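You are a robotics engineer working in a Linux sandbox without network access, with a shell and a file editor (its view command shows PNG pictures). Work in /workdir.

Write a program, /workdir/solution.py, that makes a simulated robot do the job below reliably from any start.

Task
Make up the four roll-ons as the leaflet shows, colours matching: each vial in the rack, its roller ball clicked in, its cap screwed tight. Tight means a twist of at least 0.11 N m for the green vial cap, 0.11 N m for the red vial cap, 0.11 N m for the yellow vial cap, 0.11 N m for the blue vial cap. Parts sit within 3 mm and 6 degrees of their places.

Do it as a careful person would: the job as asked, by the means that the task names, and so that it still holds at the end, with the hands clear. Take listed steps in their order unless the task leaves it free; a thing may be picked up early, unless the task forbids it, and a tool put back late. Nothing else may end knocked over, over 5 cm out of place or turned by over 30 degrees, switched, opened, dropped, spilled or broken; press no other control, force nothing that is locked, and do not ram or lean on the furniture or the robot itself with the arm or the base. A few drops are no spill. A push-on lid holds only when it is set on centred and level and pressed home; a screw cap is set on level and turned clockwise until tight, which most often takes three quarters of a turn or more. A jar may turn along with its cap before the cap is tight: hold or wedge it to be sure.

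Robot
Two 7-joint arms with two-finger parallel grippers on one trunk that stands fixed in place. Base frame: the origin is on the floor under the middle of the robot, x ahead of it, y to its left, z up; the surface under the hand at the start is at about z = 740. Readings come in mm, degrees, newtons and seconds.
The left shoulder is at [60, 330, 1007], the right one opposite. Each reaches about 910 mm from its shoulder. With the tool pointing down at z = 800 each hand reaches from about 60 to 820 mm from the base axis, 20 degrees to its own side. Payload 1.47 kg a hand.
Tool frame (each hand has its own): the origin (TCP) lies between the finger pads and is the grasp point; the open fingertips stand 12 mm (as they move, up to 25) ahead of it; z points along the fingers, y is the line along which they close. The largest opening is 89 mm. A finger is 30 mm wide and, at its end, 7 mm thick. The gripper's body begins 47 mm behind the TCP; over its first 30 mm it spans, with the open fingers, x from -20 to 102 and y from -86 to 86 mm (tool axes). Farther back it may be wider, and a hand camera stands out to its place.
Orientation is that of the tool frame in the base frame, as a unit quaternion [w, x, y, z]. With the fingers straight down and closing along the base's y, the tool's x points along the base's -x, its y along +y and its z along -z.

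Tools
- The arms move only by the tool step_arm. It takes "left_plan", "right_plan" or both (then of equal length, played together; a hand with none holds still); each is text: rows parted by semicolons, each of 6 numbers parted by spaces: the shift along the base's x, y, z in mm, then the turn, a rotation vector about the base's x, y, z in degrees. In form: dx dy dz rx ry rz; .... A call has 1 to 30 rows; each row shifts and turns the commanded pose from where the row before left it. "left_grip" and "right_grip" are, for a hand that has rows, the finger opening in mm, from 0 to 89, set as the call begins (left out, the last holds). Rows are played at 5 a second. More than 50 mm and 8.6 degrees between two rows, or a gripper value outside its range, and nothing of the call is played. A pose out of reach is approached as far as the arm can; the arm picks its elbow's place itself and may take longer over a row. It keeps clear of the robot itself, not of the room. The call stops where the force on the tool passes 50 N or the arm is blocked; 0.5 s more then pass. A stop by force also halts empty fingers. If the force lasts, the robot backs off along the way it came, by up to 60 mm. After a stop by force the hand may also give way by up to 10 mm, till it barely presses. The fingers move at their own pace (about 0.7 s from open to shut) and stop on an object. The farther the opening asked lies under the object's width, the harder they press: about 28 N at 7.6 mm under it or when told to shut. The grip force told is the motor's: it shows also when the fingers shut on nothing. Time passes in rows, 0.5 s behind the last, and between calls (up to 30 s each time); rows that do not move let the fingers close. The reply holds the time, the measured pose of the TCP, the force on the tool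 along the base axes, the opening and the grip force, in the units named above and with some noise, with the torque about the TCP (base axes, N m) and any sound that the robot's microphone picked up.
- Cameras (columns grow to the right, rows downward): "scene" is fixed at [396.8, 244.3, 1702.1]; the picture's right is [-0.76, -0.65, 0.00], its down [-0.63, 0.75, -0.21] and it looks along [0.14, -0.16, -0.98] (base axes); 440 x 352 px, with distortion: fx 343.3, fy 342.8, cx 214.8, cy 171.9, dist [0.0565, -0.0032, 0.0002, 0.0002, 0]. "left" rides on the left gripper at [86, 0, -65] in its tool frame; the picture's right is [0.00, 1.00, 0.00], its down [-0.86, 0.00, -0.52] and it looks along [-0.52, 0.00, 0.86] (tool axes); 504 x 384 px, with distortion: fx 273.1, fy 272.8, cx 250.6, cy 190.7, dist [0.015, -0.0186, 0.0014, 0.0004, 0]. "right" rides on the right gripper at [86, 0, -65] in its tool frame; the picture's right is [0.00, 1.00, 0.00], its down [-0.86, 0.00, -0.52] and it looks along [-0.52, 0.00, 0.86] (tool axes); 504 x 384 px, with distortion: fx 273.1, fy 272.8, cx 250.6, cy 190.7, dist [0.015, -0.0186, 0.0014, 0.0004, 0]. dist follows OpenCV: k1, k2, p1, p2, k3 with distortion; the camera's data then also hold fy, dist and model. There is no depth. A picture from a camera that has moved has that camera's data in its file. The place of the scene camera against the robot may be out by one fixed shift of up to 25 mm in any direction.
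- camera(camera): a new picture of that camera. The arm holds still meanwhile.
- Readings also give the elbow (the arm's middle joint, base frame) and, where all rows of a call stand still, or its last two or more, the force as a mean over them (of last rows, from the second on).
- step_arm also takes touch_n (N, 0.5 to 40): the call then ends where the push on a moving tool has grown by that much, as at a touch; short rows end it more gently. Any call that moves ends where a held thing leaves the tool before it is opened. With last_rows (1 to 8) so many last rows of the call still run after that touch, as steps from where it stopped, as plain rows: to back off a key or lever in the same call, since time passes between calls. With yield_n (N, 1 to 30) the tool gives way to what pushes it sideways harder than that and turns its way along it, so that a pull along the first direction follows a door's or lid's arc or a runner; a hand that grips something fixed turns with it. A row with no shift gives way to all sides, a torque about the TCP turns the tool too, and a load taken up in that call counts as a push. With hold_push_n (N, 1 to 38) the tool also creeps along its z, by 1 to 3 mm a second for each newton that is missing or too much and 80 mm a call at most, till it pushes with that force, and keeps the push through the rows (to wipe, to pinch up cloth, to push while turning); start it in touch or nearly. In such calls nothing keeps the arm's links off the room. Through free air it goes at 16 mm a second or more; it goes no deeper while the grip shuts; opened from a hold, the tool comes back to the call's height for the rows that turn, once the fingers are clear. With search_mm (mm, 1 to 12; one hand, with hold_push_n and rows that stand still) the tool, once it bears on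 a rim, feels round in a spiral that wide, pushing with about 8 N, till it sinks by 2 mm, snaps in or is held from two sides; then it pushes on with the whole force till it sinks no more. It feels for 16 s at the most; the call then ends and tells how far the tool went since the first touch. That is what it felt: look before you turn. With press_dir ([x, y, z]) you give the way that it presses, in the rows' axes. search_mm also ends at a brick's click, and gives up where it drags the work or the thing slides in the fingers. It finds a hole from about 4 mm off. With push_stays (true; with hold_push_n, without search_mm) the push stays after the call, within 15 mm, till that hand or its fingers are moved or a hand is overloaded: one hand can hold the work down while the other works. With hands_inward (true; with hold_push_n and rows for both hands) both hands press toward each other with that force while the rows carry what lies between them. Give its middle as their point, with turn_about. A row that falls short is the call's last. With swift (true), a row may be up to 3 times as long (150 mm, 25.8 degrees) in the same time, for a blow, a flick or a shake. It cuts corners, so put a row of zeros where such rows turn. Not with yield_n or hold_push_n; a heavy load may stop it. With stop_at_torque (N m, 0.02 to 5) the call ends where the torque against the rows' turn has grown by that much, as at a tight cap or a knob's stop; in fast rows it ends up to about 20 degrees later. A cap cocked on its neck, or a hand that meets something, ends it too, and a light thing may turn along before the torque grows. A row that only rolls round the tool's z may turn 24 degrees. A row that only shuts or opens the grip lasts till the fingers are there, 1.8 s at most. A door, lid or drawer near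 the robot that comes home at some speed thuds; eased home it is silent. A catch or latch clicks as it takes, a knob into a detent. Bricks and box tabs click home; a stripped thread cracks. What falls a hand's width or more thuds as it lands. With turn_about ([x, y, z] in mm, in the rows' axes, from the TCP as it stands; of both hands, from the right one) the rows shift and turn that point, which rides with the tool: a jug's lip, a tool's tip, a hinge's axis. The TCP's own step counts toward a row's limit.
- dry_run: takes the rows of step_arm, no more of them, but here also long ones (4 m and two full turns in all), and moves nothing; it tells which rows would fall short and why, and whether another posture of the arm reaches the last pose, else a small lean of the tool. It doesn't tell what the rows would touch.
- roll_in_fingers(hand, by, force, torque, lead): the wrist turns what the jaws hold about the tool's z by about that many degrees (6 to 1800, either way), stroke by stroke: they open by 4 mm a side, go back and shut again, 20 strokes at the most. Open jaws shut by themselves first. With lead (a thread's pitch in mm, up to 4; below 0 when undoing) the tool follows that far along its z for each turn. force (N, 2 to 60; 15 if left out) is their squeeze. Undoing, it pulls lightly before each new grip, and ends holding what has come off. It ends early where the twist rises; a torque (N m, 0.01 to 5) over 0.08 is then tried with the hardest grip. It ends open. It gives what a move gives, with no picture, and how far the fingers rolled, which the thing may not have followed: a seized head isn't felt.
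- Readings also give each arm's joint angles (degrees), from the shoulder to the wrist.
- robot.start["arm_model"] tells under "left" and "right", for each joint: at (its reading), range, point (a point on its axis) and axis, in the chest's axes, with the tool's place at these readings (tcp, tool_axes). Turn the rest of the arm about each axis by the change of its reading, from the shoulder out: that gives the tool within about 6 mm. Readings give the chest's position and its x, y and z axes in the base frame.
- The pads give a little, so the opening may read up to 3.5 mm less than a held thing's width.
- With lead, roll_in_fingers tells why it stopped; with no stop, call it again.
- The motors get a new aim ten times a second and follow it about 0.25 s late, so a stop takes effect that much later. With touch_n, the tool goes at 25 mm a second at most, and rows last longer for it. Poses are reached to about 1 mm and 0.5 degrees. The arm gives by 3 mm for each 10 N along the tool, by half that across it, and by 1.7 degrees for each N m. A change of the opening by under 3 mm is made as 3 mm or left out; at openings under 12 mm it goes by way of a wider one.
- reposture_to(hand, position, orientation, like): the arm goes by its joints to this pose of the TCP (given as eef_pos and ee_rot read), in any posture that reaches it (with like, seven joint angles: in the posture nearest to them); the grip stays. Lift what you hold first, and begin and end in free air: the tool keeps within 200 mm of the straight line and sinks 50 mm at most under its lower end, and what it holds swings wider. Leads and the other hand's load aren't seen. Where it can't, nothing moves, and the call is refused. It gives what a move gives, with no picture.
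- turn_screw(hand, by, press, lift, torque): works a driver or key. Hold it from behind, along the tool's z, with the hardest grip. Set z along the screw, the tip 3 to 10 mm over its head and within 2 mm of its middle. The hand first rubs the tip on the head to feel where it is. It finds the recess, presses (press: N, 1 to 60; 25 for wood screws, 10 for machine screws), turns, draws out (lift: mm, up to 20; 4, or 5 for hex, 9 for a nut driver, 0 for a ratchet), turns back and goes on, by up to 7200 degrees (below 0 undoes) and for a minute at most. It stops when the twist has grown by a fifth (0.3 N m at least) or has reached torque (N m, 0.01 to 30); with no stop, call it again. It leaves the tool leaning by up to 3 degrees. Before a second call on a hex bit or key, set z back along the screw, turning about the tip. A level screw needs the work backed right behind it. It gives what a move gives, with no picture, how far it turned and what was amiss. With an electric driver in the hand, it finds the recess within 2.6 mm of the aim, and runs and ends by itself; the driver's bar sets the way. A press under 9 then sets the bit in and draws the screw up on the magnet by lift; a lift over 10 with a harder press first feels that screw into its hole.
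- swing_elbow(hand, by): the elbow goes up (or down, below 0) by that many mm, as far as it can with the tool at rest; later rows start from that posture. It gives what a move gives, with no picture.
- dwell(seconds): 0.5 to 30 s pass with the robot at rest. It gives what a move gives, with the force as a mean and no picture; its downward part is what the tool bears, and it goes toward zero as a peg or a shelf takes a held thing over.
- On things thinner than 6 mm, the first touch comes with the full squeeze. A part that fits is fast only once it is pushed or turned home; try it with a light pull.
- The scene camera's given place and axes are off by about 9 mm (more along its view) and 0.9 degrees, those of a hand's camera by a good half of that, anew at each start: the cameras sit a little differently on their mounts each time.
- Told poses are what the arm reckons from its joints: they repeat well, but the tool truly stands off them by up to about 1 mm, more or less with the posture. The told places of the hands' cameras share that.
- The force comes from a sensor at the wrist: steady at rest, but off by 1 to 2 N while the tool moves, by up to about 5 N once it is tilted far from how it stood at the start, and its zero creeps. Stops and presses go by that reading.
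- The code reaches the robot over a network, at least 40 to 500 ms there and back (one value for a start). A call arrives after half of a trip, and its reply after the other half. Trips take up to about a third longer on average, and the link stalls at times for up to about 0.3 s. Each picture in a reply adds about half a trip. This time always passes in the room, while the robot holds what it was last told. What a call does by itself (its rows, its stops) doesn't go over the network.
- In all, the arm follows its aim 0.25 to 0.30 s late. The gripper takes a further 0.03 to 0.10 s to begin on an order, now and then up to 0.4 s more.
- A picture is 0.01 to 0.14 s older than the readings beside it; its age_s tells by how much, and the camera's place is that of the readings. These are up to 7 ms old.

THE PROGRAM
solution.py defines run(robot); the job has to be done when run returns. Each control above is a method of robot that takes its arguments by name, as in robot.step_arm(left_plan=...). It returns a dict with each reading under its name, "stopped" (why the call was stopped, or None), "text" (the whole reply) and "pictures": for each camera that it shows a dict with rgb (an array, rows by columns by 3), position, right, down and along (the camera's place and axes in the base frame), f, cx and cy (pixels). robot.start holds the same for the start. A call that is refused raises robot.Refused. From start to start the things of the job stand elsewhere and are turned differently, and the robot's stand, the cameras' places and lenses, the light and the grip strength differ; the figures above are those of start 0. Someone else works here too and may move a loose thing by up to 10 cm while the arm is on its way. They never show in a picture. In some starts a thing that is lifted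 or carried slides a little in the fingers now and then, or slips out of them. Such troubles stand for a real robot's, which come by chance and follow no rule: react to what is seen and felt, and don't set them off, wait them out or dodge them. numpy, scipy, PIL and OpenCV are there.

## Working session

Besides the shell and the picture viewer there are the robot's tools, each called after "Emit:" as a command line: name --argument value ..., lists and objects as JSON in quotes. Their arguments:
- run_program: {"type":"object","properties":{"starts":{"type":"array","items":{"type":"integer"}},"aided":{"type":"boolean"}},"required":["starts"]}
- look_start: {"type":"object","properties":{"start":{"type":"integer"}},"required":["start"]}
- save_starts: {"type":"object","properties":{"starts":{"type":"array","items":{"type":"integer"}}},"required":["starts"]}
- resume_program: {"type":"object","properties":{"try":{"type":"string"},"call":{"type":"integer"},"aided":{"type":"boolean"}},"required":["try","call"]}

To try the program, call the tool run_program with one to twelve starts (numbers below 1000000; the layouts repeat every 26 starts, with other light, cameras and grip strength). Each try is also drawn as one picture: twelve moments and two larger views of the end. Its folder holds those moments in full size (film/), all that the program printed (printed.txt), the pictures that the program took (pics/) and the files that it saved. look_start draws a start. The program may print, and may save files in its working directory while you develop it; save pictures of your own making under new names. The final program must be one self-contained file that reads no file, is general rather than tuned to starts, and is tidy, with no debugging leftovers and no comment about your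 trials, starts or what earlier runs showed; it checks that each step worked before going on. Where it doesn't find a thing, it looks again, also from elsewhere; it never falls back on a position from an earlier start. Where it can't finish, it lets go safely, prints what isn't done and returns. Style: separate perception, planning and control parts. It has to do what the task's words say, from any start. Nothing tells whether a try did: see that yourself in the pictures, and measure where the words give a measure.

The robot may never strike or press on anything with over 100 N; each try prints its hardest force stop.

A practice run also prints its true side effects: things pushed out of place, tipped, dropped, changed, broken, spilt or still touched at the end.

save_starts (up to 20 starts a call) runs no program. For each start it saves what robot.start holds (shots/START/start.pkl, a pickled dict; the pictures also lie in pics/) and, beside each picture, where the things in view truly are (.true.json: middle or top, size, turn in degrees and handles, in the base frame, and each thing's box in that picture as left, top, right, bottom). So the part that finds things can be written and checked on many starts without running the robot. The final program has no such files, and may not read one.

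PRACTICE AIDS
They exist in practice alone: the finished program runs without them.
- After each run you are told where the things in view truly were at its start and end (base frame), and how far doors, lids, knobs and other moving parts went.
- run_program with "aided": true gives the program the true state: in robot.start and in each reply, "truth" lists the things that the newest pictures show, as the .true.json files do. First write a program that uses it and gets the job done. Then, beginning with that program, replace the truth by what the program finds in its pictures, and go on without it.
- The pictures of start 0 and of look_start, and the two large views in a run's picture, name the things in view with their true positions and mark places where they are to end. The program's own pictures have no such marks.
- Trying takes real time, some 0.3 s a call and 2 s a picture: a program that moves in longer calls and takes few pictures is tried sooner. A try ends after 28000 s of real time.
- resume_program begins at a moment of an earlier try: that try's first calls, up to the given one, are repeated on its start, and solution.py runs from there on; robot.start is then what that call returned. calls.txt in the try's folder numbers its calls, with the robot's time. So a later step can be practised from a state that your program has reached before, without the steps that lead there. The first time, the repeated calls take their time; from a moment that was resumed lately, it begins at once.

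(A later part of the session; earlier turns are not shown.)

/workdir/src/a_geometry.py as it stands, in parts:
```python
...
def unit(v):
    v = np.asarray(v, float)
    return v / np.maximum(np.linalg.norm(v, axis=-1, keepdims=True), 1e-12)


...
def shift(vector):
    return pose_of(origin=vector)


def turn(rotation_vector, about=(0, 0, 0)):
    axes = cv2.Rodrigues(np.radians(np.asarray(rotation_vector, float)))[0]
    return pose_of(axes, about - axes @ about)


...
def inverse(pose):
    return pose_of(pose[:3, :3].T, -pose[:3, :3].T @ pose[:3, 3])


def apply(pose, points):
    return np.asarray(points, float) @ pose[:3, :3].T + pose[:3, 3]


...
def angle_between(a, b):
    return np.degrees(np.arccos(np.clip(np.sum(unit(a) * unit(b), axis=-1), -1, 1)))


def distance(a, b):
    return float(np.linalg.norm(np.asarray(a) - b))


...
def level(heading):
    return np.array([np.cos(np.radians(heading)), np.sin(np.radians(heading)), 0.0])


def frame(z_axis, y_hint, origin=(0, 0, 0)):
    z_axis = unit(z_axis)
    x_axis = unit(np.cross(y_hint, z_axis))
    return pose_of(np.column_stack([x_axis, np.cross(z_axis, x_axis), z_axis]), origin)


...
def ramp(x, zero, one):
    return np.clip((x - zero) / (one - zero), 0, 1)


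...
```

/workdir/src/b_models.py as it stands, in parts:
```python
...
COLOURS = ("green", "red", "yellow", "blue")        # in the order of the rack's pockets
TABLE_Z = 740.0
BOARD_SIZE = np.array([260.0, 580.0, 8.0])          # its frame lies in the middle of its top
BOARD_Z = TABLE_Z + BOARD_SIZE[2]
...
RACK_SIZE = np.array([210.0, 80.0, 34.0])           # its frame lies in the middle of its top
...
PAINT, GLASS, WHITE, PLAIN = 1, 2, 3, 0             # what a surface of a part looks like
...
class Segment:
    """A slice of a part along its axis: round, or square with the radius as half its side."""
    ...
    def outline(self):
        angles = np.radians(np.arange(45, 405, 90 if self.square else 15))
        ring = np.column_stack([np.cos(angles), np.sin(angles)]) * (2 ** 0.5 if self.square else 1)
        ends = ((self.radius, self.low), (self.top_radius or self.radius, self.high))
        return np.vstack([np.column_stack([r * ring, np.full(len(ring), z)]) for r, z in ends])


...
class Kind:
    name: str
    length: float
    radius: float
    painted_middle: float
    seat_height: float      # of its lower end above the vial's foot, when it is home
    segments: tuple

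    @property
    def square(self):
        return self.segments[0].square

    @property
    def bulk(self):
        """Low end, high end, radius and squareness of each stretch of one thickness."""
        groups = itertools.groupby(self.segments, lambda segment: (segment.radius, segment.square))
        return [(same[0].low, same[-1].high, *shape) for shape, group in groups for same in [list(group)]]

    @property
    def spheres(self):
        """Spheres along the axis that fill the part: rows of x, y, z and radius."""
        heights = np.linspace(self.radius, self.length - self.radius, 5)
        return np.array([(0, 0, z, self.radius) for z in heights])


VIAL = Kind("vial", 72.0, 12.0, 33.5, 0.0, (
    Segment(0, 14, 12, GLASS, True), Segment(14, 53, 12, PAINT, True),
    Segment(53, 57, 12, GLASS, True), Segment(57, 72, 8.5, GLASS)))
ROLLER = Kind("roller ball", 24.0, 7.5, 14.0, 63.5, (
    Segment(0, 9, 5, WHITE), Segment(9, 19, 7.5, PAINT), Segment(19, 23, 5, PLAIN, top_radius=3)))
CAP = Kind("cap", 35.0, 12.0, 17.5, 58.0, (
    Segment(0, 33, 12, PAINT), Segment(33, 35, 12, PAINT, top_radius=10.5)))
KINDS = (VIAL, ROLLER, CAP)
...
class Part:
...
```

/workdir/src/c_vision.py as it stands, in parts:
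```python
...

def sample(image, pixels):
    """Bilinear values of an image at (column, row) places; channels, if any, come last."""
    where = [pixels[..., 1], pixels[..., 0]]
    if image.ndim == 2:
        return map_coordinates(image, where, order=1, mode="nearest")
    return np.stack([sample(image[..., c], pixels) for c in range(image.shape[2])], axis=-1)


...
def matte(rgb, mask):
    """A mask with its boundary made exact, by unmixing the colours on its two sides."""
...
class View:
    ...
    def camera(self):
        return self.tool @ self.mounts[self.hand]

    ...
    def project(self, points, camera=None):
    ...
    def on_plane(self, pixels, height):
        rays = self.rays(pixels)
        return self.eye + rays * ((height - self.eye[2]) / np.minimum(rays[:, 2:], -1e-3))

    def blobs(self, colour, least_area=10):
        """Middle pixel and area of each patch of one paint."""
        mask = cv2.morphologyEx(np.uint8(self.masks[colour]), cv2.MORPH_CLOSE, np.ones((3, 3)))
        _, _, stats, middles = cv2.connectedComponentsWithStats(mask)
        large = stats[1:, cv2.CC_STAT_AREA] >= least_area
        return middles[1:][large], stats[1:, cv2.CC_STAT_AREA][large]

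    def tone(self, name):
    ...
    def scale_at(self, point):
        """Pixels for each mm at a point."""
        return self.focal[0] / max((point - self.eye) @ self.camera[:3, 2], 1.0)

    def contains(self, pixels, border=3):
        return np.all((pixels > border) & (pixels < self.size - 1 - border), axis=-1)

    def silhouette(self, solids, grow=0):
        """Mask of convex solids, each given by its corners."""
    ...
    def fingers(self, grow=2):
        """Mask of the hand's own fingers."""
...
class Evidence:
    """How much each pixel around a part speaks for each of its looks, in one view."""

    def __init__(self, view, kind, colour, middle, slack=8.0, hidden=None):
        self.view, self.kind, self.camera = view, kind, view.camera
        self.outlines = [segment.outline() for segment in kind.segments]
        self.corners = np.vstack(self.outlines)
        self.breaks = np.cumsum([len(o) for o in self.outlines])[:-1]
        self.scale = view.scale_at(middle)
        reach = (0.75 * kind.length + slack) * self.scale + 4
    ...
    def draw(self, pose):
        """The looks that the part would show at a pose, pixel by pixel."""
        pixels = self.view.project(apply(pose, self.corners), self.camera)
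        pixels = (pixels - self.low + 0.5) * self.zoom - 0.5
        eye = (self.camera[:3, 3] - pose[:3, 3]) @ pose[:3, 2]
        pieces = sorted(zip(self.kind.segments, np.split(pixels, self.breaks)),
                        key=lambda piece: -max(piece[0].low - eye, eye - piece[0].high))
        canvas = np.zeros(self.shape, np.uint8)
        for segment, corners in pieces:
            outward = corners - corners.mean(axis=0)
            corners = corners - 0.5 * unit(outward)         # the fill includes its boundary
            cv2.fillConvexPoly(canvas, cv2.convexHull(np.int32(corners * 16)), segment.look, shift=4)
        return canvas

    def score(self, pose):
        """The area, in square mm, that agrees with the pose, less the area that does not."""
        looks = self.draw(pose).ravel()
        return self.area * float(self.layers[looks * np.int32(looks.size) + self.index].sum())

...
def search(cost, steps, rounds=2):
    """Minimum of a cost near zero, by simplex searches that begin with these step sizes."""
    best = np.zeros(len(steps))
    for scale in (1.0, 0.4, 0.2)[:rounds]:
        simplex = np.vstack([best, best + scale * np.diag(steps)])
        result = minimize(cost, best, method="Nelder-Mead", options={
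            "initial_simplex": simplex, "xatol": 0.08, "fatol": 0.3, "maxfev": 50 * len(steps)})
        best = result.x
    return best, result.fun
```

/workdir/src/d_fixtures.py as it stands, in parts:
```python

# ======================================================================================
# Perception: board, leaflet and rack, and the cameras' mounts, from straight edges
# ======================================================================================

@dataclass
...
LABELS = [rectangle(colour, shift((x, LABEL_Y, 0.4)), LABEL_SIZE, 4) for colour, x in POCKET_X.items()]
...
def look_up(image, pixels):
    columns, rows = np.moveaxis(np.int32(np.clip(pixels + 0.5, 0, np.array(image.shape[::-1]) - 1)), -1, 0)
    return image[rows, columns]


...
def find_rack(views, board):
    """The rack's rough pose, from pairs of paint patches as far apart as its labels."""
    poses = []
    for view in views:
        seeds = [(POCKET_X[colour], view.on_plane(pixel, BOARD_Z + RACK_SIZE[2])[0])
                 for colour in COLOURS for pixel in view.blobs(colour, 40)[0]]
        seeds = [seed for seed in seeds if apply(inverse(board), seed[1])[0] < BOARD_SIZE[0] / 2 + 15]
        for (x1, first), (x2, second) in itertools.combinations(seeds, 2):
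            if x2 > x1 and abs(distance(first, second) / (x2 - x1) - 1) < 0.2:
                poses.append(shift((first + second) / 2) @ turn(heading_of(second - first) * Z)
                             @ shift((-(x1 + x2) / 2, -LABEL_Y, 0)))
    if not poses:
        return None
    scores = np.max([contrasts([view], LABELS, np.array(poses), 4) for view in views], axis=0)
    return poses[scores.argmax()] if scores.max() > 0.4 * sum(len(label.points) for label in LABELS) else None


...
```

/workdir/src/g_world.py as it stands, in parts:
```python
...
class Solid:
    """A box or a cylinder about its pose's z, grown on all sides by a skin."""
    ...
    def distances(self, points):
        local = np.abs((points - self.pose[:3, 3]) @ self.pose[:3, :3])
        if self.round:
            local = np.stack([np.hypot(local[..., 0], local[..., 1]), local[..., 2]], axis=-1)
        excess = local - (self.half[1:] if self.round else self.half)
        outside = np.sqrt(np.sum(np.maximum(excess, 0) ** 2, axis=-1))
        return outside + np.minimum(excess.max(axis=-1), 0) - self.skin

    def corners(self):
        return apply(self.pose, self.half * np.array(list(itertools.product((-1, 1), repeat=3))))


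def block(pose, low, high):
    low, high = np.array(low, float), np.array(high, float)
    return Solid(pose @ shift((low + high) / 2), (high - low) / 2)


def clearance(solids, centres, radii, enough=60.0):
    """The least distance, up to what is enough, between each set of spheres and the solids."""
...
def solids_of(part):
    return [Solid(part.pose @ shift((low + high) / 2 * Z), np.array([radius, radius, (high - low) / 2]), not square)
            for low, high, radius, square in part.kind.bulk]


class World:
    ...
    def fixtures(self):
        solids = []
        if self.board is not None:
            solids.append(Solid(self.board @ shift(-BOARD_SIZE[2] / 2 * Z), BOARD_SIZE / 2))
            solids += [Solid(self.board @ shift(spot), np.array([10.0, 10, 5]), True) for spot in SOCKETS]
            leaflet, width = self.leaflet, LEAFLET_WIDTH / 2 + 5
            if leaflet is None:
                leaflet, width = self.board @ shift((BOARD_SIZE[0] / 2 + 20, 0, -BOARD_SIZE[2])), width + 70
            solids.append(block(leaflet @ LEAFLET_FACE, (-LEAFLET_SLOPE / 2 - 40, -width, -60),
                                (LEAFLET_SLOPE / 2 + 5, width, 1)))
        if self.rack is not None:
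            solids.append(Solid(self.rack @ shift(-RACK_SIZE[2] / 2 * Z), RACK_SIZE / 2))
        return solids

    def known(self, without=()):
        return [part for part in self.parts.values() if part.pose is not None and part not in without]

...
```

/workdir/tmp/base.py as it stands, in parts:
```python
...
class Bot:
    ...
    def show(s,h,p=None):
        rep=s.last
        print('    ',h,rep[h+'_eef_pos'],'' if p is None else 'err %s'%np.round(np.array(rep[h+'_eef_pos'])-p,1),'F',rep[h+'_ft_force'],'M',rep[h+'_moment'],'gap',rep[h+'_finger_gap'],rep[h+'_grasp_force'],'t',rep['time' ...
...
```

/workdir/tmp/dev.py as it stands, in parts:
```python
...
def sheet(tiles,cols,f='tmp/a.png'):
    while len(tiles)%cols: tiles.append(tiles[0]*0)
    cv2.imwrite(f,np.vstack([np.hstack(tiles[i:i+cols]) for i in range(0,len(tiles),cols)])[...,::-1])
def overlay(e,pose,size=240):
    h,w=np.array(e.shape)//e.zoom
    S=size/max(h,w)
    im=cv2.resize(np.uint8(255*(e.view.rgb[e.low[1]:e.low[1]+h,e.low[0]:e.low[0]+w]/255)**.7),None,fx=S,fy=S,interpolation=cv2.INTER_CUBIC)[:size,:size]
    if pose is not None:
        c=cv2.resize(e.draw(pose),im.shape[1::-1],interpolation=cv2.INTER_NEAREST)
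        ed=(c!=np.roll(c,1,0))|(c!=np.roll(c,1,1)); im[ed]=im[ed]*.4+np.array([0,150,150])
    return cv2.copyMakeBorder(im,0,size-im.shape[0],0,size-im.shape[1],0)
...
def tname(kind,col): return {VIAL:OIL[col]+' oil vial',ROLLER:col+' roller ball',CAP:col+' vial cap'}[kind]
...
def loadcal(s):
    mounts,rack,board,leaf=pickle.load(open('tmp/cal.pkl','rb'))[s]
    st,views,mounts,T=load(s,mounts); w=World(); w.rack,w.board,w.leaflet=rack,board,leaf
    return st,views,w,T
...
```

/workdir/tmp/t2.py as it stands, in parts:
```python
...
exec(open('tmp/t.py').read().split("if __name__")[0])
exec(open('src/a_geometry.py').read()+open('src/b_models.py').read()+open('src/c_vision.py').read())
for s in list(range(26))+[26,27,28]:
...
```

View /workdir/tmp/a.png

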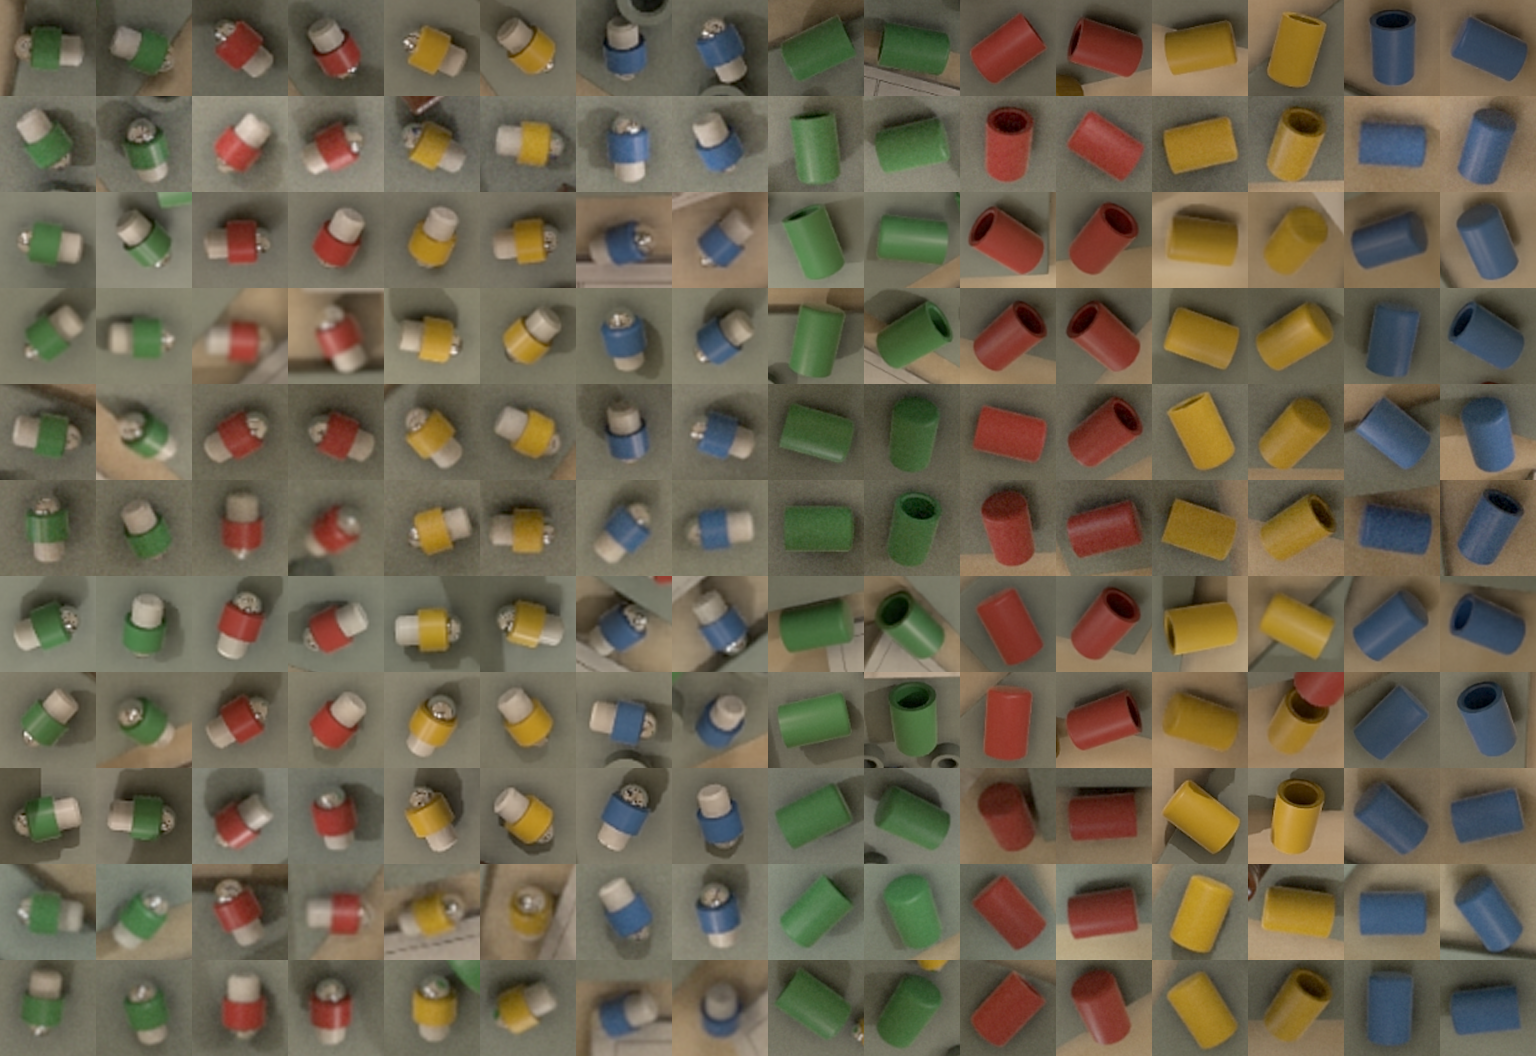

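```bash
cd /workdir && python3 - <<'E'
s=open('src/c_vision.py').read()
i=s.index('''

# ======================================================================================
# Perception: fitting a part's shape to pictures''')
s=s[:i]
s=s.replace('''    def blobs(self, colour, least_area=10):
        """Middle pixel and area of each patch of one paint."""
        mask = cv2.morphologyEx(np.uint8(self.masks[colour]), cv2.MORPH_CLOSE, np.ones((3, 3)))
        _, _, stats, middles = cv2.connectedComponentsWithStats(mask)
        large = stats[1:, cv2.CC_STAT_AREA] >= least_area
        return middles[1:][large], stats[1:, cv2.CC_STAT_AREA][large]
''','''    def blobs(self, colour, least_area, within=True):
        """The middle pixel of each patch of one paint."""
        mask = cv2.morphologyEx(np.uint8(self.masks[colour] & within), cv2.MORPH_CLOSE, np.ones((3, 3)))
        _, _, stats, middles = cv2.connectedComponentsWithStats(mask)
        return middles[1:][stats[1:, cv2.CC_STAT_AREA] >= least_area]
''')
open('src/c_vision.py','w').write(s)
s=open('src/d_fixtures.py').read()
s=s.replace("view.blobs(colour, 40)[0]]","view.blobs(colour, 40)]")
open('src/d_fixtures.py','w').write(s)

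s=open('src/g_world.py').read()
s=s.replace('''    def corners(self):
        return apply(self.pose, self.half * np.array(list(itertools.product((-1, 1), repeat=3))))
''','''    def corners(self):
        return apply(self.pose, Segment(-1, 1, 1, PLAIN, not self.round).outline() * self.half)

    def may_hide(self, point, eye):
        """Whether the solid may stand between an eye and a point."""
        away = self.distances(point + np.eye(3)) - self.distances(point - np.eye(3))
        return unit(away) @ (eye - point) + self.distances(point) < 0
''')
s=s.replace('''        if self.rack is not None:
            solids.append(Solid(self.rack @ shift(-RACK_SIZE[2] / 2 * Z), RACK_SIZE / 2))
        return solids
''','''        return solids + self.rack_solids()

    def rack_solids(self):
        return [] if self.rack is None else [Solid(self.rack @ shift(-RACK_SIZE[2] / 2 * Z), RACK_SIZE / 2)]

    def ground(self, points):
        """The height of the board or table under points."""
        on_board = np.all(np.abs(apply(inverse(self.board), points)[..., :2]) < BOARD_SIZE[:2] / 2, axis=-1)
        return np.where(on_board, BOARD_Z, TABLE_Z)
''')
open('src/g_world.py','w').write(s)
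E
cat > src/e_parts.py <<'E'


# ======================================================================================
# Perception: the parts, by fitting their shapes to pictures
# ======================================================================================

class Evidence:
    """How much each pixel around a part speaks for each of its looks, in one view."""

    def __init__(self, view, kind, colour, middle, hidden, slack=8.0):
        self.view, self.kind, self.camera = view, kind, view.camera
        outlines = [segment.outline() for segment in kind.segments]
        self.corners, self.breaks = np.vstack(outlines), np.cumsum([len(o) for o in outlines])[:-1]
        scale = view.scale_at(middle)
        reach = (0.75 * kind.length + slack) * scale + 4
        pixel = view.project(middle)
        self.low = np.clip(pixel - reach, 0, view.size - 4).astype(int)
        high = np.maximum(np.clip(pixel + reach, 0, view.size).astype(int), self.low + 4)
        window = np.s_[self.low[1]:high[1], self.low[0]:high[0]]
        rgb, masks = view.rgb[window], {name: mask[window] for name, mask in view.masks.items()}

        paint, looks = matte(rgb, masks[colour]), {segment.look for segment in kind.segments}
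        self.hidden = hidden | (view.painted & ~view.masks[colour])
        layers = np.zeros((4,) + paint.shape, np.float32)
        layers[PAINT] = 2 * paint - 1
        if GLASS in looks:
            glass = matte(rgb, cv2.medianBlur(np.uint8(masks["glass"] | masks["dark"]), 3))
            layers[GLASS] = 0.7 * (2 * glass * (1 - paint) - 1)
        if WHITE in looks:
            blueness = rgb[..., 2] / (np.median(rgb[..., 2]) + 1)
            layers[WHITE] = 0.5 * (2 * ramp(blueness, 1.0, 1.5) * (1 - paint) - 1)
        self.zoom = max(1, int(95 / reach + 0.5))
        layers = [cv2.resize(layer, None, fx=self.zoom, fy=self.zoom) for layer in layers * ~self.hidden[window]]
        self.shape, self.layers = layers[0].shape, np.reshape(layers, (4, -1))
        self.index = np.arange(layers[0].size, dtype=np.int32)
        self.area = 1 / (self.zoom * scale) ** 2

    def draw(self, pose):
        """The looks that the part would show at a pose, pixel by pixel."""
        pixels = self.view.project(apply(pose, self.corners), self.camera)
        pixels = (pixels - self.low + 0.5) * self.zoom - 0.5
        eye = (self.camera[:3, 3] - pose[:3, 3]) @ pose[:3, 2]
        pieces = sorted(zip(self.kind.segments, np.split(pixels, self.breaks)),
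                        key=lambda piece: -max(piece[0].low - eye, eye - piece[0].high))
        canvas = np.zeros(self.shape, np.uint8)
        for segment, corners in pieces:
            corners = corners - 0.5 * unit(corners - corners.mean(axis=0))      # the fill includes its boundary
            cv2.fillConvexPoly(canvas, cv2.convexHull(np.int32(corners * 16)), segment.look, shift=4)
        return canvas.ravel()

    def score(self, pose):
        """The area, in square mm, that agrees with the pose, less the area that does not."""
        return self.area * float(self.layers.ravel()[self.draw(pose) * np.int32(self.index.size) + self.index].sum())

    def paint_areas(self, pose):
        """The area of paint that should be in plain view, and the part of it that is confirmed."""
        votes = self.layers[PAINT][self.draw(pose) == PAINT]
        return self.area * np.array([np.sum(votes != 0), np.sum(votes > 0)])


def label_mask(view, world, colour):
    label = apply(world.rack, LABELS[COLOURS.index(colour)].points)
    return view.silhouette([label], 3)


def gather(views, world, kind, colour, middle, ignore=(), slack=8.0):
    """Evidence of a part near a place, from each of the views; things in front of it are masked."""
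    solids = world.rack_solids() + [solid for part in world.known(ignore) for solid in solids_of(part)]
    return [Evidence(view, kind, colour, middle, view.fingers() | label_mask(view, world, colour) | view.silhouette(
        [solid.corners() for solid in solids if solid.may_hide(middle, view.eye)], 1), slack) for view in views]


def total_score(evidence, pose):
    return sum(piece.score(pose) for piece in evidence)


def agreement(evidence, pose):
    """The share of a part's paint that the views confirm, or None if they show too little of it."""
    expected, confirmed = np.sum([piece.paint_areas(pose) for piece in evidence], axis=0)
    return confirmed / expected if expected > 0.25 * evidence[0].kind.painted_area else None


def fit(evidence, pose, shifts, turns, pivot=None, rounds=2):
    """The best pose near a given one; the shifts and turns (base axes) are the search's first steps."""
    moves = np.array([np.append(v, (0, 0, 0)) for v in shifts] + [np.append((0, 0, 0), v) for v in turns])
    pivot = apply(pose, evidence[0].kind.painted_middle * Z) if pivot is None else pivot

    def moved(values):
        change = values @ moves
        return shift(change[:3]) @ turn(change[3:], pivot) @ pose

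    best = np.zeros(len(moves))
    for step in (1.0, 0.4, 0.2)[:rounds]:
        best = minimize(lambda values: -total_score(evidence, moved(values)), best, method="Nelder-Mead", options={
            "initial_simplex": np.vstack([best, best + step * np.eye(len(moves))]),
            "xatol": 0.04, "fatol": 0.5, "maxfev": 45 * len(moves)}).x
    return moved(best)


def fit_freely(evidence, pose, rounds=2):
    kind = evidence[0].kind
    return fit(evidence, pose, 2.5 * np.eye(3), 10 * pose[:3, :3].T[:3 if kind.square else 2], rounds=rounds)


def at_rest(kind, pose, world):
    """The nearest pose in which a part stands or lies flat on the board or table."""
    axis, middle = pose[:3, 2], apply(pose, kind.painted_middle * Z)
    standing = abs(axis[2]) > 0.7
    axes = frame(Z * axis[2], pose[:3, 1]) if standing else frame(axis * (1, 1, 0), Z)
    height = kind.radius
    if standing:
        height = kind.painted_middle if axis[2] > 0 else kind.length - kind.painted_middle
    return shift(np.append(middle[:2], world.ground(middle) + height)) @ axes @ shift(-kind.painted_middle * Z)


def fit_loose(evidence, pose, world):
    """A loose part's pose: flat on the ground, unless it shows clearly that it leans on something."""
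    kind = evidence[0].kind
    free = fit_freely(evidence, pose)
    flat = at_rest(kind, free, world)
    flat = fit(evidence, flat, [1.5 * X, 1.5 * Y], [6 * Z] * int(kind.square or abs(flat[2, 2]) < 0.5))
    allowance = 14 * kind.length ** 0.5 / 5 * len(evidence)
    return flat if total_score(evidence, flat) > total_score(evidence, free) - allowance else free


def reverse(kind, pose):
    return pose @ turn(180 * Y, kind.painted_middle * Z)


def brightness(piece, points):
    """The brightness at those of some points that are in plain view."""
    pixels = piece.view.project(points)
    pixels = pixels[piece.view.contains(pixels) & ~look_up(piece.hidden, pixels)]
    return sample(piece.view.rgb, pixels) + 6


def plug_cue(piece, pose):
    """Above zero where a roller shows its long white plug at its lower end, not at its upper one."""
    sight = unit(piece.view.eye - apply(pose, ROLLER.painted_middle * Z)) @ pose[:3, :3]
    side, slant = unit(np.cross(sight, Z)), abs(sight[2])
    spots = [z * Z + across * side for z in (1.5, 3, 4.5) for across in (-3, -1, 1, 3)]
    ends = [brightness(piece, apply(end, spots))[:, 2] for end in (pose, reverse(ROLLER, pose))]
    if slant > 0.55 or min(map(len, ends)) < len(spots):
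        return 0.0
    return float(np.log(np.percentile(ends[0], 35) / np.percentile(ends[1], 35)))


def bore_cue(piece, pose):
    """Above zero where a cap shows its dark bore at its lower end, or a closed upper end."""
    sight = unit(piece.view.eye - apply(pose, CAP.painted_middle * Z)) @ pose[:3, :3]
    end = pose if sight[2] < 0 else reverse(CAP, pose)
    side = unit(np.cross(piece.view.eye - end[:3, 3], end[:3, 2]))
    inner = [(x, y, 0) for x in (-4, 0, 4) for y in (-4, 0, 4)]
    bore = brightness(piece, apply(end, inner)).sum(axis=1)
    rim = brightness(piece, end[:3, 3] + np.outer((-10.5, -10, 10, 10.5), side)).sum(axis=1)
    if len(bore) < 6 or len(rim) < 2:
        return 0.0
    darkness = np.log(np.mean(rim) / np.median(bore)) - 0.17
    return float(-np.sign(sight[2]) * np.clip(darkness, -0.25, 0.25) * ramp(abs(sight[2]), 0.2, 0.5) * 2)


def direction_cue(evidence, pose):
    """How strongly the views say that a part's ends are the right way round (above zero) or not."""
    kind = evidence[0].kind
    if kind is VIAL:
        turned = fit(evidence, reverse(kind, pose), [2 * pose[:3, 2]], [], rounds=1)
        return (total_score(evidence, pose) - total_score(evidence, turned)) / 150
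    return sum((plug_cue if kind is ROLLER else bore_cue)(piece, pose) for piece in evidence)


def refine(evidence, pose, world):
    """A loose part's pose near a guess, the right way round, and how sure that way round is."""
    pose = fit_loose(evidence, pose, world)
    if direction_cue(evidence, pose) < 0:
        pose = fit_loose(evidence, reverse(evidence[0].kind, pose), world)
    return pose, direction_cue(evidence, pose)


def paint_spots(views, world, colour):
    """Places above the table where patches of one paint in several views meet, the surest first."""
    rack = [solid.corners() for solid in world.rack_solids()]
    scenes = []
    for view in views:
        usable = ~label_mask(view, world, colour)
        paint = cv2.dilate(np.uint8(view.masks[colour] & usable), np.ones((3, 3))).astype(bool)
        clear = usable & ~(view.fingers() | view.silhouette(rack, 1) | view.painted)
        scenes.append((view, usable, np.where(paint, 1.0, -1.0 * clear)))
    heights = np.arange(TABLE_Z + 5, TABLE_Z + 115, 2.0)
    rays = np.array([[view.on_plane(pixel, height)[0] for height in heights[[0, -1]]]
                     for view, usable, _ in scenes for pixel in view.blobs(colour, 10, usable)]).reshape(-1, 2, 3)
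    points = np.linspace(rays[:, 0], rays[:, 1], len(heights), axis=1)
    support = np.zeros(points.shape[:2])
    for view, _, votes in scenes:
        pixels = view.project(points)
        support += look_up(votes, pixels) * view.contains(pixels) * ((points - view.eye) @ view.camera[:3, 2] > 40)
    support *= world.may_hold_a_part(points)
    spots = [(votes.max(), ray[votes == votes.max()].mean(axis=0)) for ray, votes in zip(points, support)]
    return [spot for votes, spot in sorted(spots, key=lambda entry: -entry[0]) if votes >= 2]


def telling_views(views, world, point, count=4):
    """The nearest views that have a point in plain sight, from differing directions."""
    solids, chosen = world.rack_solids(), []
    views = [view for view in views for pixel in [view.project(point)]
             if view.contains(pixel, 8) and (point - view.eye) @ view.camera[:3, 2] > 60 and not look_up(
                 view.fingers(4) | view.silhouette([s.corners() for s in solids if s.may_hide(point, view.eye)]), pixel)]
    while views and len(chosen) < count:
        def worth(view):
            apart = min([angle_between(view.eye - point, other.eye - point) for other in chosen] + [40])
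            return (apart + 10) / distance(view.eye, point)
        chosen.append(max(views, key=worth))
        views.remove(chosen[-1])
    return chosen


def identify(views, world, colour, spot, kinds):
    """The part of these kinds that best explains a spot of paint, or None."""
    views, guesses = telling_views(views, world, spot), []
    if len(views) < 2:
        return None
    axes = [Z, -Z] + [level(heading) + rise * Z for rise, step in ((0, 30), (1, 60), (-1, 60))
                      for heading in range(0, 360, step)]
    for kind in kinds:
        evidence = gather(views, world, kind, colour, spot, slack=12)
        poses = [frame(axis, Z if abs(axis[2]) < 0.9 or axis @ axis > 1.5 else X, spot) @ turn(spin * Z)
                 @ shift(-kind.painted_middle * Z) for axis in axes for spin in (0, 30, 60)[:1 + 2 * kind.square]]
        pose = max(poses, key=lambda guess: total_score(evidence, guess))
        if (agreement(evidence, pose) or 0) > 0.5:
            pose = fit_freely(evidence, pose, 1)
            guesses.append((total_score(evidence, pose), evidence, pose))
    if not guesses:
        return None
    _, evidence, pose = max(guesses, key=lambda guess: guess[0])
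    pose = refine(evidence, pose, world)[0]
    return Part(evidence[0].kind, colour, pose) if (agreement(evidence, pose) or 0) > 0.7 else None


def detect(views, world):
    """Enters into the world those parts, of unknown place so far, that the views show."""
    for colour in COLOURS:
        missing = [kind for kind in KINDS if world.parts[kind, colour].pose is None]
        tried = []
        for spot in paint_spots(views, world, colour) if missing else []:
            taken = [solid for part in world.known() if part.colour == colour for solid in solids_of(part)]
            if missing and clearance(taken, spot[None], 0) > 4 and all(distance(spot, old) > 12 for old in tried):
                tried.append(spot)
                part = identify(views, world, colour, spot, KINDS)
                if part is not None and part.kind in missing:
                    world.parts[part.kind, colour].pose = part.pose
                    missing.remove(part.kind)
E
python3 - <<'E'
s=open('/workdir/src/b_models.py').read()
s=s.replace('''    @property
    def bulk(self):''','''    @property
    def painted_area(self):
        return sum(2 * s.radius * (s.high - s.low) for s in self.segments if s.look == PAINT)

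    @property
    def bulk(self):''')
open('/workdir/src/b_models.py','w').write(s)
s=open('/workdir/src/g_world.py').read()
s=s.replace('''    def known(self''','''    def may_hold_a_part(self, points):
        """Whether points lie over the table near the board, and in none of the large things."""
        near = np.all(np.abs(apply(inverse(self.board), points)[..., :2]) < (420, 560), axis=-1)
        return near & (clearance(self.fixtures(), points[..., None, :], 0) > 3)

    def known(self''')
open('/workdir/src/g_world.py','w').write(s)
E
cat > tmp/t.py <<'E'
exec(open('/workdir/tmp/dev.py').read())
out={}
for s in range(int(sys.argv[1]),26,2):
    st,views,w,T=loadcal(s); t0=time.time()
    detect(views[:18],w); line=[]
    for (kind,c),p in w.parts.items():
        t=T[tname(kind,c)]
        if p.pose is None: line.append(f'MISSING {p}'); continue
        d=p.middle-t['centre']; tilt=angle_between(p.pose[:3,2],Z)
        if np.abs(d).max()>2 or abs(tilt-t['tilt'])>5: line.append(f"{p} {d} {tilt:.0f}/{t['tilt']}")
    print(s,'%.1fs'%(time.time()-t0),line,flush=True); out[s]=w
pickle.dump({s:{str(p):p.pose for p in w.parts.values()} for s,w in out.items()},open(f'tmp/det{sys.argv[1]}.pkl','wb'))
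E
export OMP_NUM_THREADS=1 OPENBLAS_NUM_THREADS=1; python3 tmp/t.py 0 > tmp/o0 2>&1 & python3 tmp/t.py 1 > tmp/o1 2>&1; wait; cat tmp/o0 tmp/o1
```

```text
0 9.1s []
2 17.6s ['yellow vial [ 1.3 -0.4 -1.4] 97/90', 'yellow roller ball [103.6 -82.4  63.6] 88/90', 'blue roller ball [-66.7 148.1   5. ] 0/90']
4 15.2s ['MISSING green vial', 'green roller ball [-3.1  0.5  0.5] 90/90', 'red roller ball [-1.2  3.1  0.5] 90/90', 'yellow roller ball [ 152.1 -371.7   29.4] 39/90', 'blue roller ball [1.3 3.4 0.5] 90/90']
6 16.1s ['MISSING red vial', 'green roller ball [106.6 172.9  57.8] 81/90', 'red roller ball [-140.9  -19.2   12.8] 26/90', 'yellow roller ball [ 149.  -355.9   30. ] 61/90', 'blue roller ball [  49.  -122.8   44.4] 61/90']
8 17.5s ['MISSING red vial', 'red roller ball [-190.9  375.7    0.5] 90/90', 'yellow roller ball [-1.1  2.9  0.5] 90/90']
10 17.1s ['MISSING blue vial', 'green roller ball [-2.8  2.6  0.5] 90/90']
12 9.5s ['red roller ball [145.5 -71.2  30.3] 35/90', 'yellow roller ball [ 2.5 -0.1  0.5] 90/90']
14 15.9s ['MISSING red vial', 'MISSING yellow vial', 'red roller ball [-153.6   -8.1   11.2] 70/90', 'yellow roller ball [-108.4  421.9   12.8] 70/90', 'green cap [-0.   2.1  0. ] 90/90']
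16 16.3s ['MISSING red vial', 'MISSING blue vial', 'red roller ball [-161.5  329.8   15.4] 102/90', 'blue roller ball [20.9 62.6  4.6] 76/90', 'yellow cap [ 1.  -0.8 -2.3] 91/90']
18 15.7s ['MISSING green vial', 'green roller ball [-136.5  265.4   17.8] 96/90', 'blue roller ball [ 14.8 190.7  12.6] 116/90']
20 10.3s ['green roller ball [ 164.9 -326.8   30.6] 57/90']
22 11.4s ['MISSING green vial', 'yellow roller ball [-248.   -34.1   14.1] 69/90', 'MISSING yellow cap']
24 17.7s ['MISSING red vial', 'red roller ball [-281.3  -15.    -3. ] 0/90']
1 13.9s ['MISSING blue vial', 'red roller ball [-129.6   -9.5   16.8] 76/90', 'yellow roller ball [ 130.8 -230.8   69.5] 109/90', 'blue roller ball [-114.1  142.3   12.2] 153/90']
3 14.4s ['green vial [0.1 2.1 0. ] 0/0', 'green roller ball [1.1 2.5 0.5] 90/90', 'red roller ball [114.  287.8  63.4] 81/90']
5 16.4s ['MISSING red vial', 'yellow roller ball [-149.5   17.7    5. ] 0/90', 'blue roller ball [-75.4  74.7   5. ] 0/90', 'red cap [ 67.8 422.3  17.2] 39/107']
7 14.9s ['green roller ball [  94.7 -223.9    0.5] 90/90', 'red roller ball [-188.3   24.9   24. ] 15/90']
9 15.4s ['yellow roller ball [73.9 24.8 29.8] 49/90']
11 14.0s ['MISSING red vial', 'yellow roller ball [ 105.7 -324.8   29. ] 64/90', 'red cap [ 45.5 382.8  16.8] 29/73']
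13 20.9s ['MISSING green vial', 'yellow roller ball [-4.3  3.3  0.5] 90/90', 'blue roller ball [-2.2  1.7  2.7] 90/90', 'red cap [-1.3 -2.2  1.5] 104/0']
15 12.8s ['red vial [ 0.8 -0.6 -3.1] 178/0', 'red roller ball [-269.3   31.    -3. ] 0/90', 'yellow roller ball [-134.1 -324.6   -3. ] 0/90', 'blue roller ball [-116.8 -204.7   21.3] 23/90', 'blue cap [0.3 0.1 2.9] 92/90']
17 11.9s []
19 13.7s ['MISSING red vial', 'green roller ball [ 122.2 -258.2   29.7] 52/90', 'red roller ball [-129.3  379.2   20.5] 149/90']
21 11.0s ['green roller ball [ 184.9 -290.    30.1] 41/90', 'yellow roller ball [-230.7   68.6   10.7] 128/90', 'red cap [-0.   0.6  2. ] 90/90', 'blue cap [-0.4  0.9  2.4] 97/90']
23 9.0s ['green roller ball [0.  2.9 0.5] 90/90', 'yellow roller ball [58.2 70.  29.8] 74/90']
25 12.4s ['MISSING green vial', 'MISSING blue vial', 'yellow roller ball [-55.9 359.1  11.7] 70/90', 'blue roller ball [34.6 22.2 36.3] 68/90', 'blue cap [-21.7 415.5  10.2] 45/90']
```

```bash
cd /workdir && python3 - <<'E'
s=open('tmp/dev.py').read()
s=s.replace("c=cv2.resize(e.draw(pose),","c=cv2.resize(e.draw(pose).reshape(e.shape),")
s+='''
def true_pose(kind,t):
    assert t['tilt']<3
    return shift(np.array(t['centre'])-kind.length/2*Z)@turn(t['yaw']*Z)
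def layer_im(e,size=120):
    L=e.layers.reshape(4,*e.shape); im=np.stack([L[PAINT]>0,(L[GLASS]>0)|(L[WHITE]>0),L[PAINT]==0],-1)*np.uint8(200)
    S=size/max(e.shape); im=cv2.resize(im,None,fx=S,fy=S,interpolation=cv2.INTER_AREA)[:size,:size]
    return cv2.copyMakeBorder(im,0,size-im.shape[0],0,size-im.shape[1],0)
'''
open('tmp/dev.py','w').write(s)
E
cat > tmp/t.py <<'E'
exec(open('/workdir/tmp/dev.py').read())
t=[]
for s,c in ((6,'red'),(10,'blue'),(18,'green'),(14,'yellow'),(24,'red'),(4,'green')):
    st,views,w,T=loadcal(s); views=views[:18]
    P=true_pose(VIAL,T[tname(VIAL,c)]); m=apply(P,33.5*Z)
    sp=paint_spots(views,w,c); print(s,c,[ (i,np.round(x-m)) for i,x in enumerate(sp) if distance(x,m)<40][:5])
    vs=telling_views(views,w,m); ev=gather(vs,w,VIAL,c,m); print([round(e.score(P)) for e in ev],agreement(ev,P))
    t+=[overlay(e,P,150) for e in ev]+[layer_im(e,150) for e in ev]
sheet(t,8)
E
python3 tmp/t.py
```

```text
6 red [(0, array([ -1., -10., -20.])), (1, array([  1.,  -9., -10.])), (2, array([  9.,   2., -22.])), (3, array([ 1., -8., -6.])), (4, array([  1.,   2., -18.]))]
[763, 920, 934, 531] 0.8284088987357093
10 blue [(18, array([  4.,   0., -22.])), (19, array([ -5., -13.,  -0.])), (22, array([ -7., -11.,  -0.])), (26, array([ -3.,   2., -22.])), (28, array([  3.,  -0., -12.]))]
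[414, 561, 659, 690] 0.7870864750277808
18 green [(0, array([ -3., -10.,  -8.])), (1, array([ -3.,  -6., -12.])), (2, array([ -2., -10.,  -8.])), (15, array([  4.,   1., -14.])), (18, array([ -0., -16.,  12.]))]
[499, 859, 1017, 898] 0.8207771615107661
14 yellow [(0, array([  5.,  -1., -20.])), (1, array([  0.,  -9., -12.])), (2, array([  2.,  -1., -16.])), (3, array([ -6., -10.,   4.])), (4, array([ -3., -11.,   4.]))]
[612, 1204, 372, 223] 0.7189843921901893
24 red [(0, array([ -5.,   2., -24.])), (1, array([  5., -11., -14.])), (2, array([ -2.,   3., -26.])), (3, array([  3.,  -6., -14.])), (4, array([  0.,  -3., -15.]))]
[288, 643, 871, 413] 0.7801749961108598
4 green [(37, array([ 1.,  3., -9.])), (41, array([ -1.,   2., -12.])), (42, array([ 1.,  2., -4.])), (48, array([ 0.,  1., -2.])), (50, array([ 0., -1., -2.]))]
[302, 292, 343, 442] 0.7783571473347753
```

View /workdir/tmp/a.png

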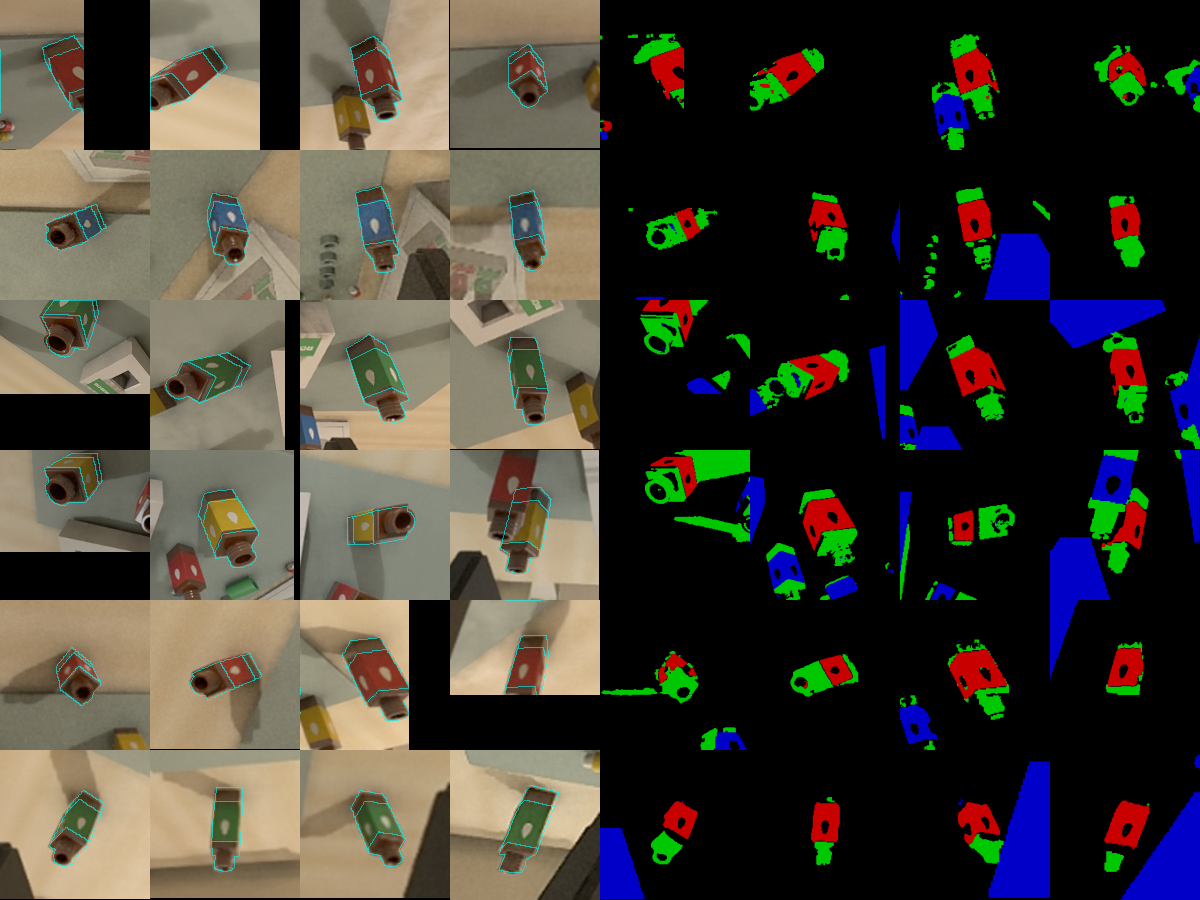

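```bash
cd /workdir && python3 - <<'E'
s=open('src/e_parts.py').read()
s=s.replace('''        paint, looks = matte(rgb, masks[colour]), {segment.look for segment in kind.segments}
        self.hidden = hidden | (view.painted & ~view.masks[colour])
        layers = np.zeros((4,) + paint.shape, np.float32)
        layers[PAINT] = 2 * paint - 1
        if GLASS in looks:
            glass = matte(rgb, cv2.medianBlur(np.uint8(masks["glass"] | masks["dark"]), 3))
            layers[GLASS] = 0.7 * (2 * glass * (1 - paint) - 1)
''','''        paint, looks = matte(rgb, masks[colour]), {segment.look for segment in kind.segments}
        self.hidden = hidden | (view.painted & ~view.masks[colour])
        layers = np.zeros((4,) + paint.shape, np.float32)
        if GLASS in looks:
            drops = cv2.morphologyEx(np.uint8(masks[colour]), cv2.MORPH_CLOSE, disc(5 * scale))
            paint = np.maximum(paint, cv2.erode(drops, disc(1)))        # a vial's label has white drops
            glass = matte(rgb, cv2.medianBlur(np.uint8(masks["glass"] | masks["dark"]), 3))
            layers[GLASS] = 0.7 * (2 * glass * (1 - paint) - 1)
        layers[PAINT] = 2 * paint - 1
''')
s=s.replace('''        self.area = 1 / (self.zoom * scale) ** 2
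''','''        self.scale = self.zoom * scale
''')
s=s.replace('''        return self.area * float(self.layers.ravel()[self.draw(pose) * np.int32(self.index.size) + self.index].sum())
''','''        votes = self.layers.ravel()[self.draw(pose) * np.int32(self.index.size) + self.index]
        return float(votes.sum()) / self.scale ** 2
''')
s=s.replace('''        """The area of paint that should be in plain view, and the part of it that is confirmed."""
        votes = self.layers[PAINT][self.draw(pose) == PAINT]
        return self.area * np.array([np.sum(votes != 0), np.sum(votes > 0)])
''','''        """Areas of paint: that should be in plain view, that is confirmed, that spills over the outline."""
        looks, votes = self.draw(pose), self.layers[PAINT]
        away = cv2.distanceTransform(np.uint8(looks == PLAIN).reshape(self.shape), cv2.DIST_L2, 3).ravel() / self.scale
        return np.array([np.sum(votes[looks == PAINT] != 0), np.sum(votes[looks == PAINT] > 0),
                         np.sum(votes[(away > 1) & (away < 6)] > 0)]) / self.scale ** 2
''')
s=s.replace('''    """The share of a part's paint that the views confirm, or None if they show too little of it."""
    expected, confirmed = np.sum([piece.paint_areas(pose) for piece in evidence], axis=0)
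    return confirmed / expected if''','''    """How well, from 0 to 1, the paint in the views matches a pose; None if too little of it shows."""
    expected, confirmed, spilt = np.sum([piece.paint_areas(pose) for piece in evidence], axis=0)
    return confirmed / (expected + spilt) if''')
i=s.index('def paint_spots'); j=s.index('def telling_views')
s=s[:i]+'''def paint_spots(views, world, colour):
    """Places above the table where the lines of sight to patches of one paint meet, the surest first."""
    pixels = [view.blobs(colour, 10, ~label_mask(view, world, colour)) for view in views]
    seen = [(view, view.rays(found)) for view, found in zip(views, pixels) if len(found)]
    heights = np.arange(TABLE_Z + 5, TABLE_Z + 110, 3.0)
    points = np.vstack([np.zeros((0, 3))] + [
        (view.eye + rays * (heights[:, None, None] - view.eye[2]) / np.minimum(rays[:, 2:], -0.1)).reshape(-1, 3)
        for view, rays in seen])
    points = points[world.may_hold_a_part(points)] if len(points) else points
    support = np.zeros(len(points))
    for view, rays in seen:
        offsets = points - view.eye
        misses = np.sum(offsets ** 2, axis=1) - np.max(offsets @ rays.T, axis=1) ** 2
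        support += np.exp(-misses / 90)
    for view in views:
        pixels = view.project(points)
        covered = view.fingers() | view.silhouette([s.corners() for s in world.rack_solids()]) | view.masks["glass"]
        bare = ~cv2.dilate(np.uint8(covered | view.painted), disc(3)).astype(bool)
        support -= look_up(bare, pixels) * view.contains(pixels) * ((points - view.eye) @ view.camera[:3, 2] > 40)
    spots = []
    while len(spots) < 6 and np.any(support > 1.4):
        spots.append(points[support.argmax()])
        support[np.linalg.norm((points - spots[-1]) * (1, 1, 0.6), axis=1) < 17] = 0
    return spots


'''+s[j:]
s=s.replace('''        if (agreement(evidence, pose) or 0) > 0.5:''','''        if (agreement(evidence, pose) or 0) > 0.35:''')
s=s.replace('''        tried = []
        for spot in''','''        for spot in''')
s=s.replace(''' > 4 and all(distance(spot, old) > 12 for old in tried):
                tried.append(spot)
''',''' > 4:
''')
open('src/e_parts.py','w').write(s)
s=open('src/c_vision.py').read()
s=s.replace('''def sample(''','''def disc(radius):
    return cv2.getStructuringElement(cv2.MORPH_ELLIPSE, (2 * int(radius) + 1,) * 2)


def sample(''',1)
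open('src/c_vision.py','w').write(s)
E
cat > tmp/det.py <<'E'
exec(open('/workdir/tmp/dev.py').read())
out={}
for s in range(int(sys.argv[1]),26,2):
    st,views,w,T=loadcal(s); t0=time.time()
    detect(views[:18],w); line=[]
    for (kind,c),p in w.parts.items():
        t=T[tname(kind,c)]
        if p.pose is None: line.append(f'MISSING {p}'); continue
        d=p.middle-t['centre']; tilt=angle_between(p.pose[:3,2],Z)
        if np.abs(d).max()>2 or abs(tilt-t['tilt'])>5: line.append(f"{p} {d} {tilt:.0f}/{t['tilt']}")
    print(s,'%.1fs'%(time.time()-t0),*line,sep='; ',flush=True); out[s]=w
pickle.dump({s:{str(p):p.pose for p in w.parts.values()} for s,w in out.items()},open(f'tmp/det{sys.argv[1]}.pkl','wb'))
E
cat > two.sh <<'E'
export OMP_NUM_THREADS=1 OPENBLAS_NUM_THREADS=1; cd /workdir; python3 $1 0 > tmp/o0 2>&1 & python3 $1 1 > tmp/o1 2>&1; wait; cat tmp/o0 tmp/o1
E
sh two.sh tmp/det.py
```

```text
0; 7.4s
2; 9.3s; MISSING yellow vial; yellow roller ball [102.5 -83.   64.4] 90/90
4; 11.7s; green roller ball [-3.   0.6  0.5] 90/90; red roller ball [-1.6  3.3  0.5] 90/90; MISSING yellow roller ball; blue roller ball [1.4 3.5 0.5] 90/90
6; 11.1s; yellow roller ball [168.4 -84.3  63.6] 97/90; blue roller ball [  60.2 -121.5   70.6] 91/90
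8; 10.4s; yellow roller ball [-1.   2.9  0.5] 90/90
10; 9.6s; MISSING green vial; MISSING yellow vial; green roller ball [-2.8  2.6  0.5] 90/90
12; 8.3s; yellow roller ball [2.4 0.1 0.5] 90/90; MISSING blue roller ball
14; 8.5s; MISSING yellow roller ball; green cap [-0.1  2.2  0. ] 90/90
16; 6.7s
18; 7.7s
20; 10.6s
22; 8.7s; MISSING yellow roller ball
24; 9.7s
1; 9.4s; MISSING yellow roller ball
3; 10.1s; green vial [0.5 2.2 0. ] 0/0; green roller ball [1.  2.5 0.5] 90/90; MISSING blue cap
5; 10.6s; MISSING yellow roller ball
7; 10.2s; MISSING green vial; MISSING red roller ball
9; 9.8s; yellow roller ball [ 94.1 294.8  62.4] 79/90
11; 8.9s; MISSING yellow roller ball
13; 8.6s; MISSING green vial; MISSING yellow vial; yellow roller ball [-4.2  3.3  0.5] 90/90; blue roller ball [-2.2  1.6  2.6] 90/90; red cap [-1.5  1.   2.2] 1/0
15; 7.1s; red vial [ 0.  -0.4 -4.1] 177/0; blue cap [0.4 0.3 3.3] 93/90
17; 7.0s
19; 8.4s
21; 9.7s; MISSING green roller ball; MISSING yellow roller ball; blue cap [-0.3  0.9  2.7] 97/90
23; 9.0s; MISSING yellow roller ball
25; 10.3s; MISSING green vial; MISSING yellow roller ball
```

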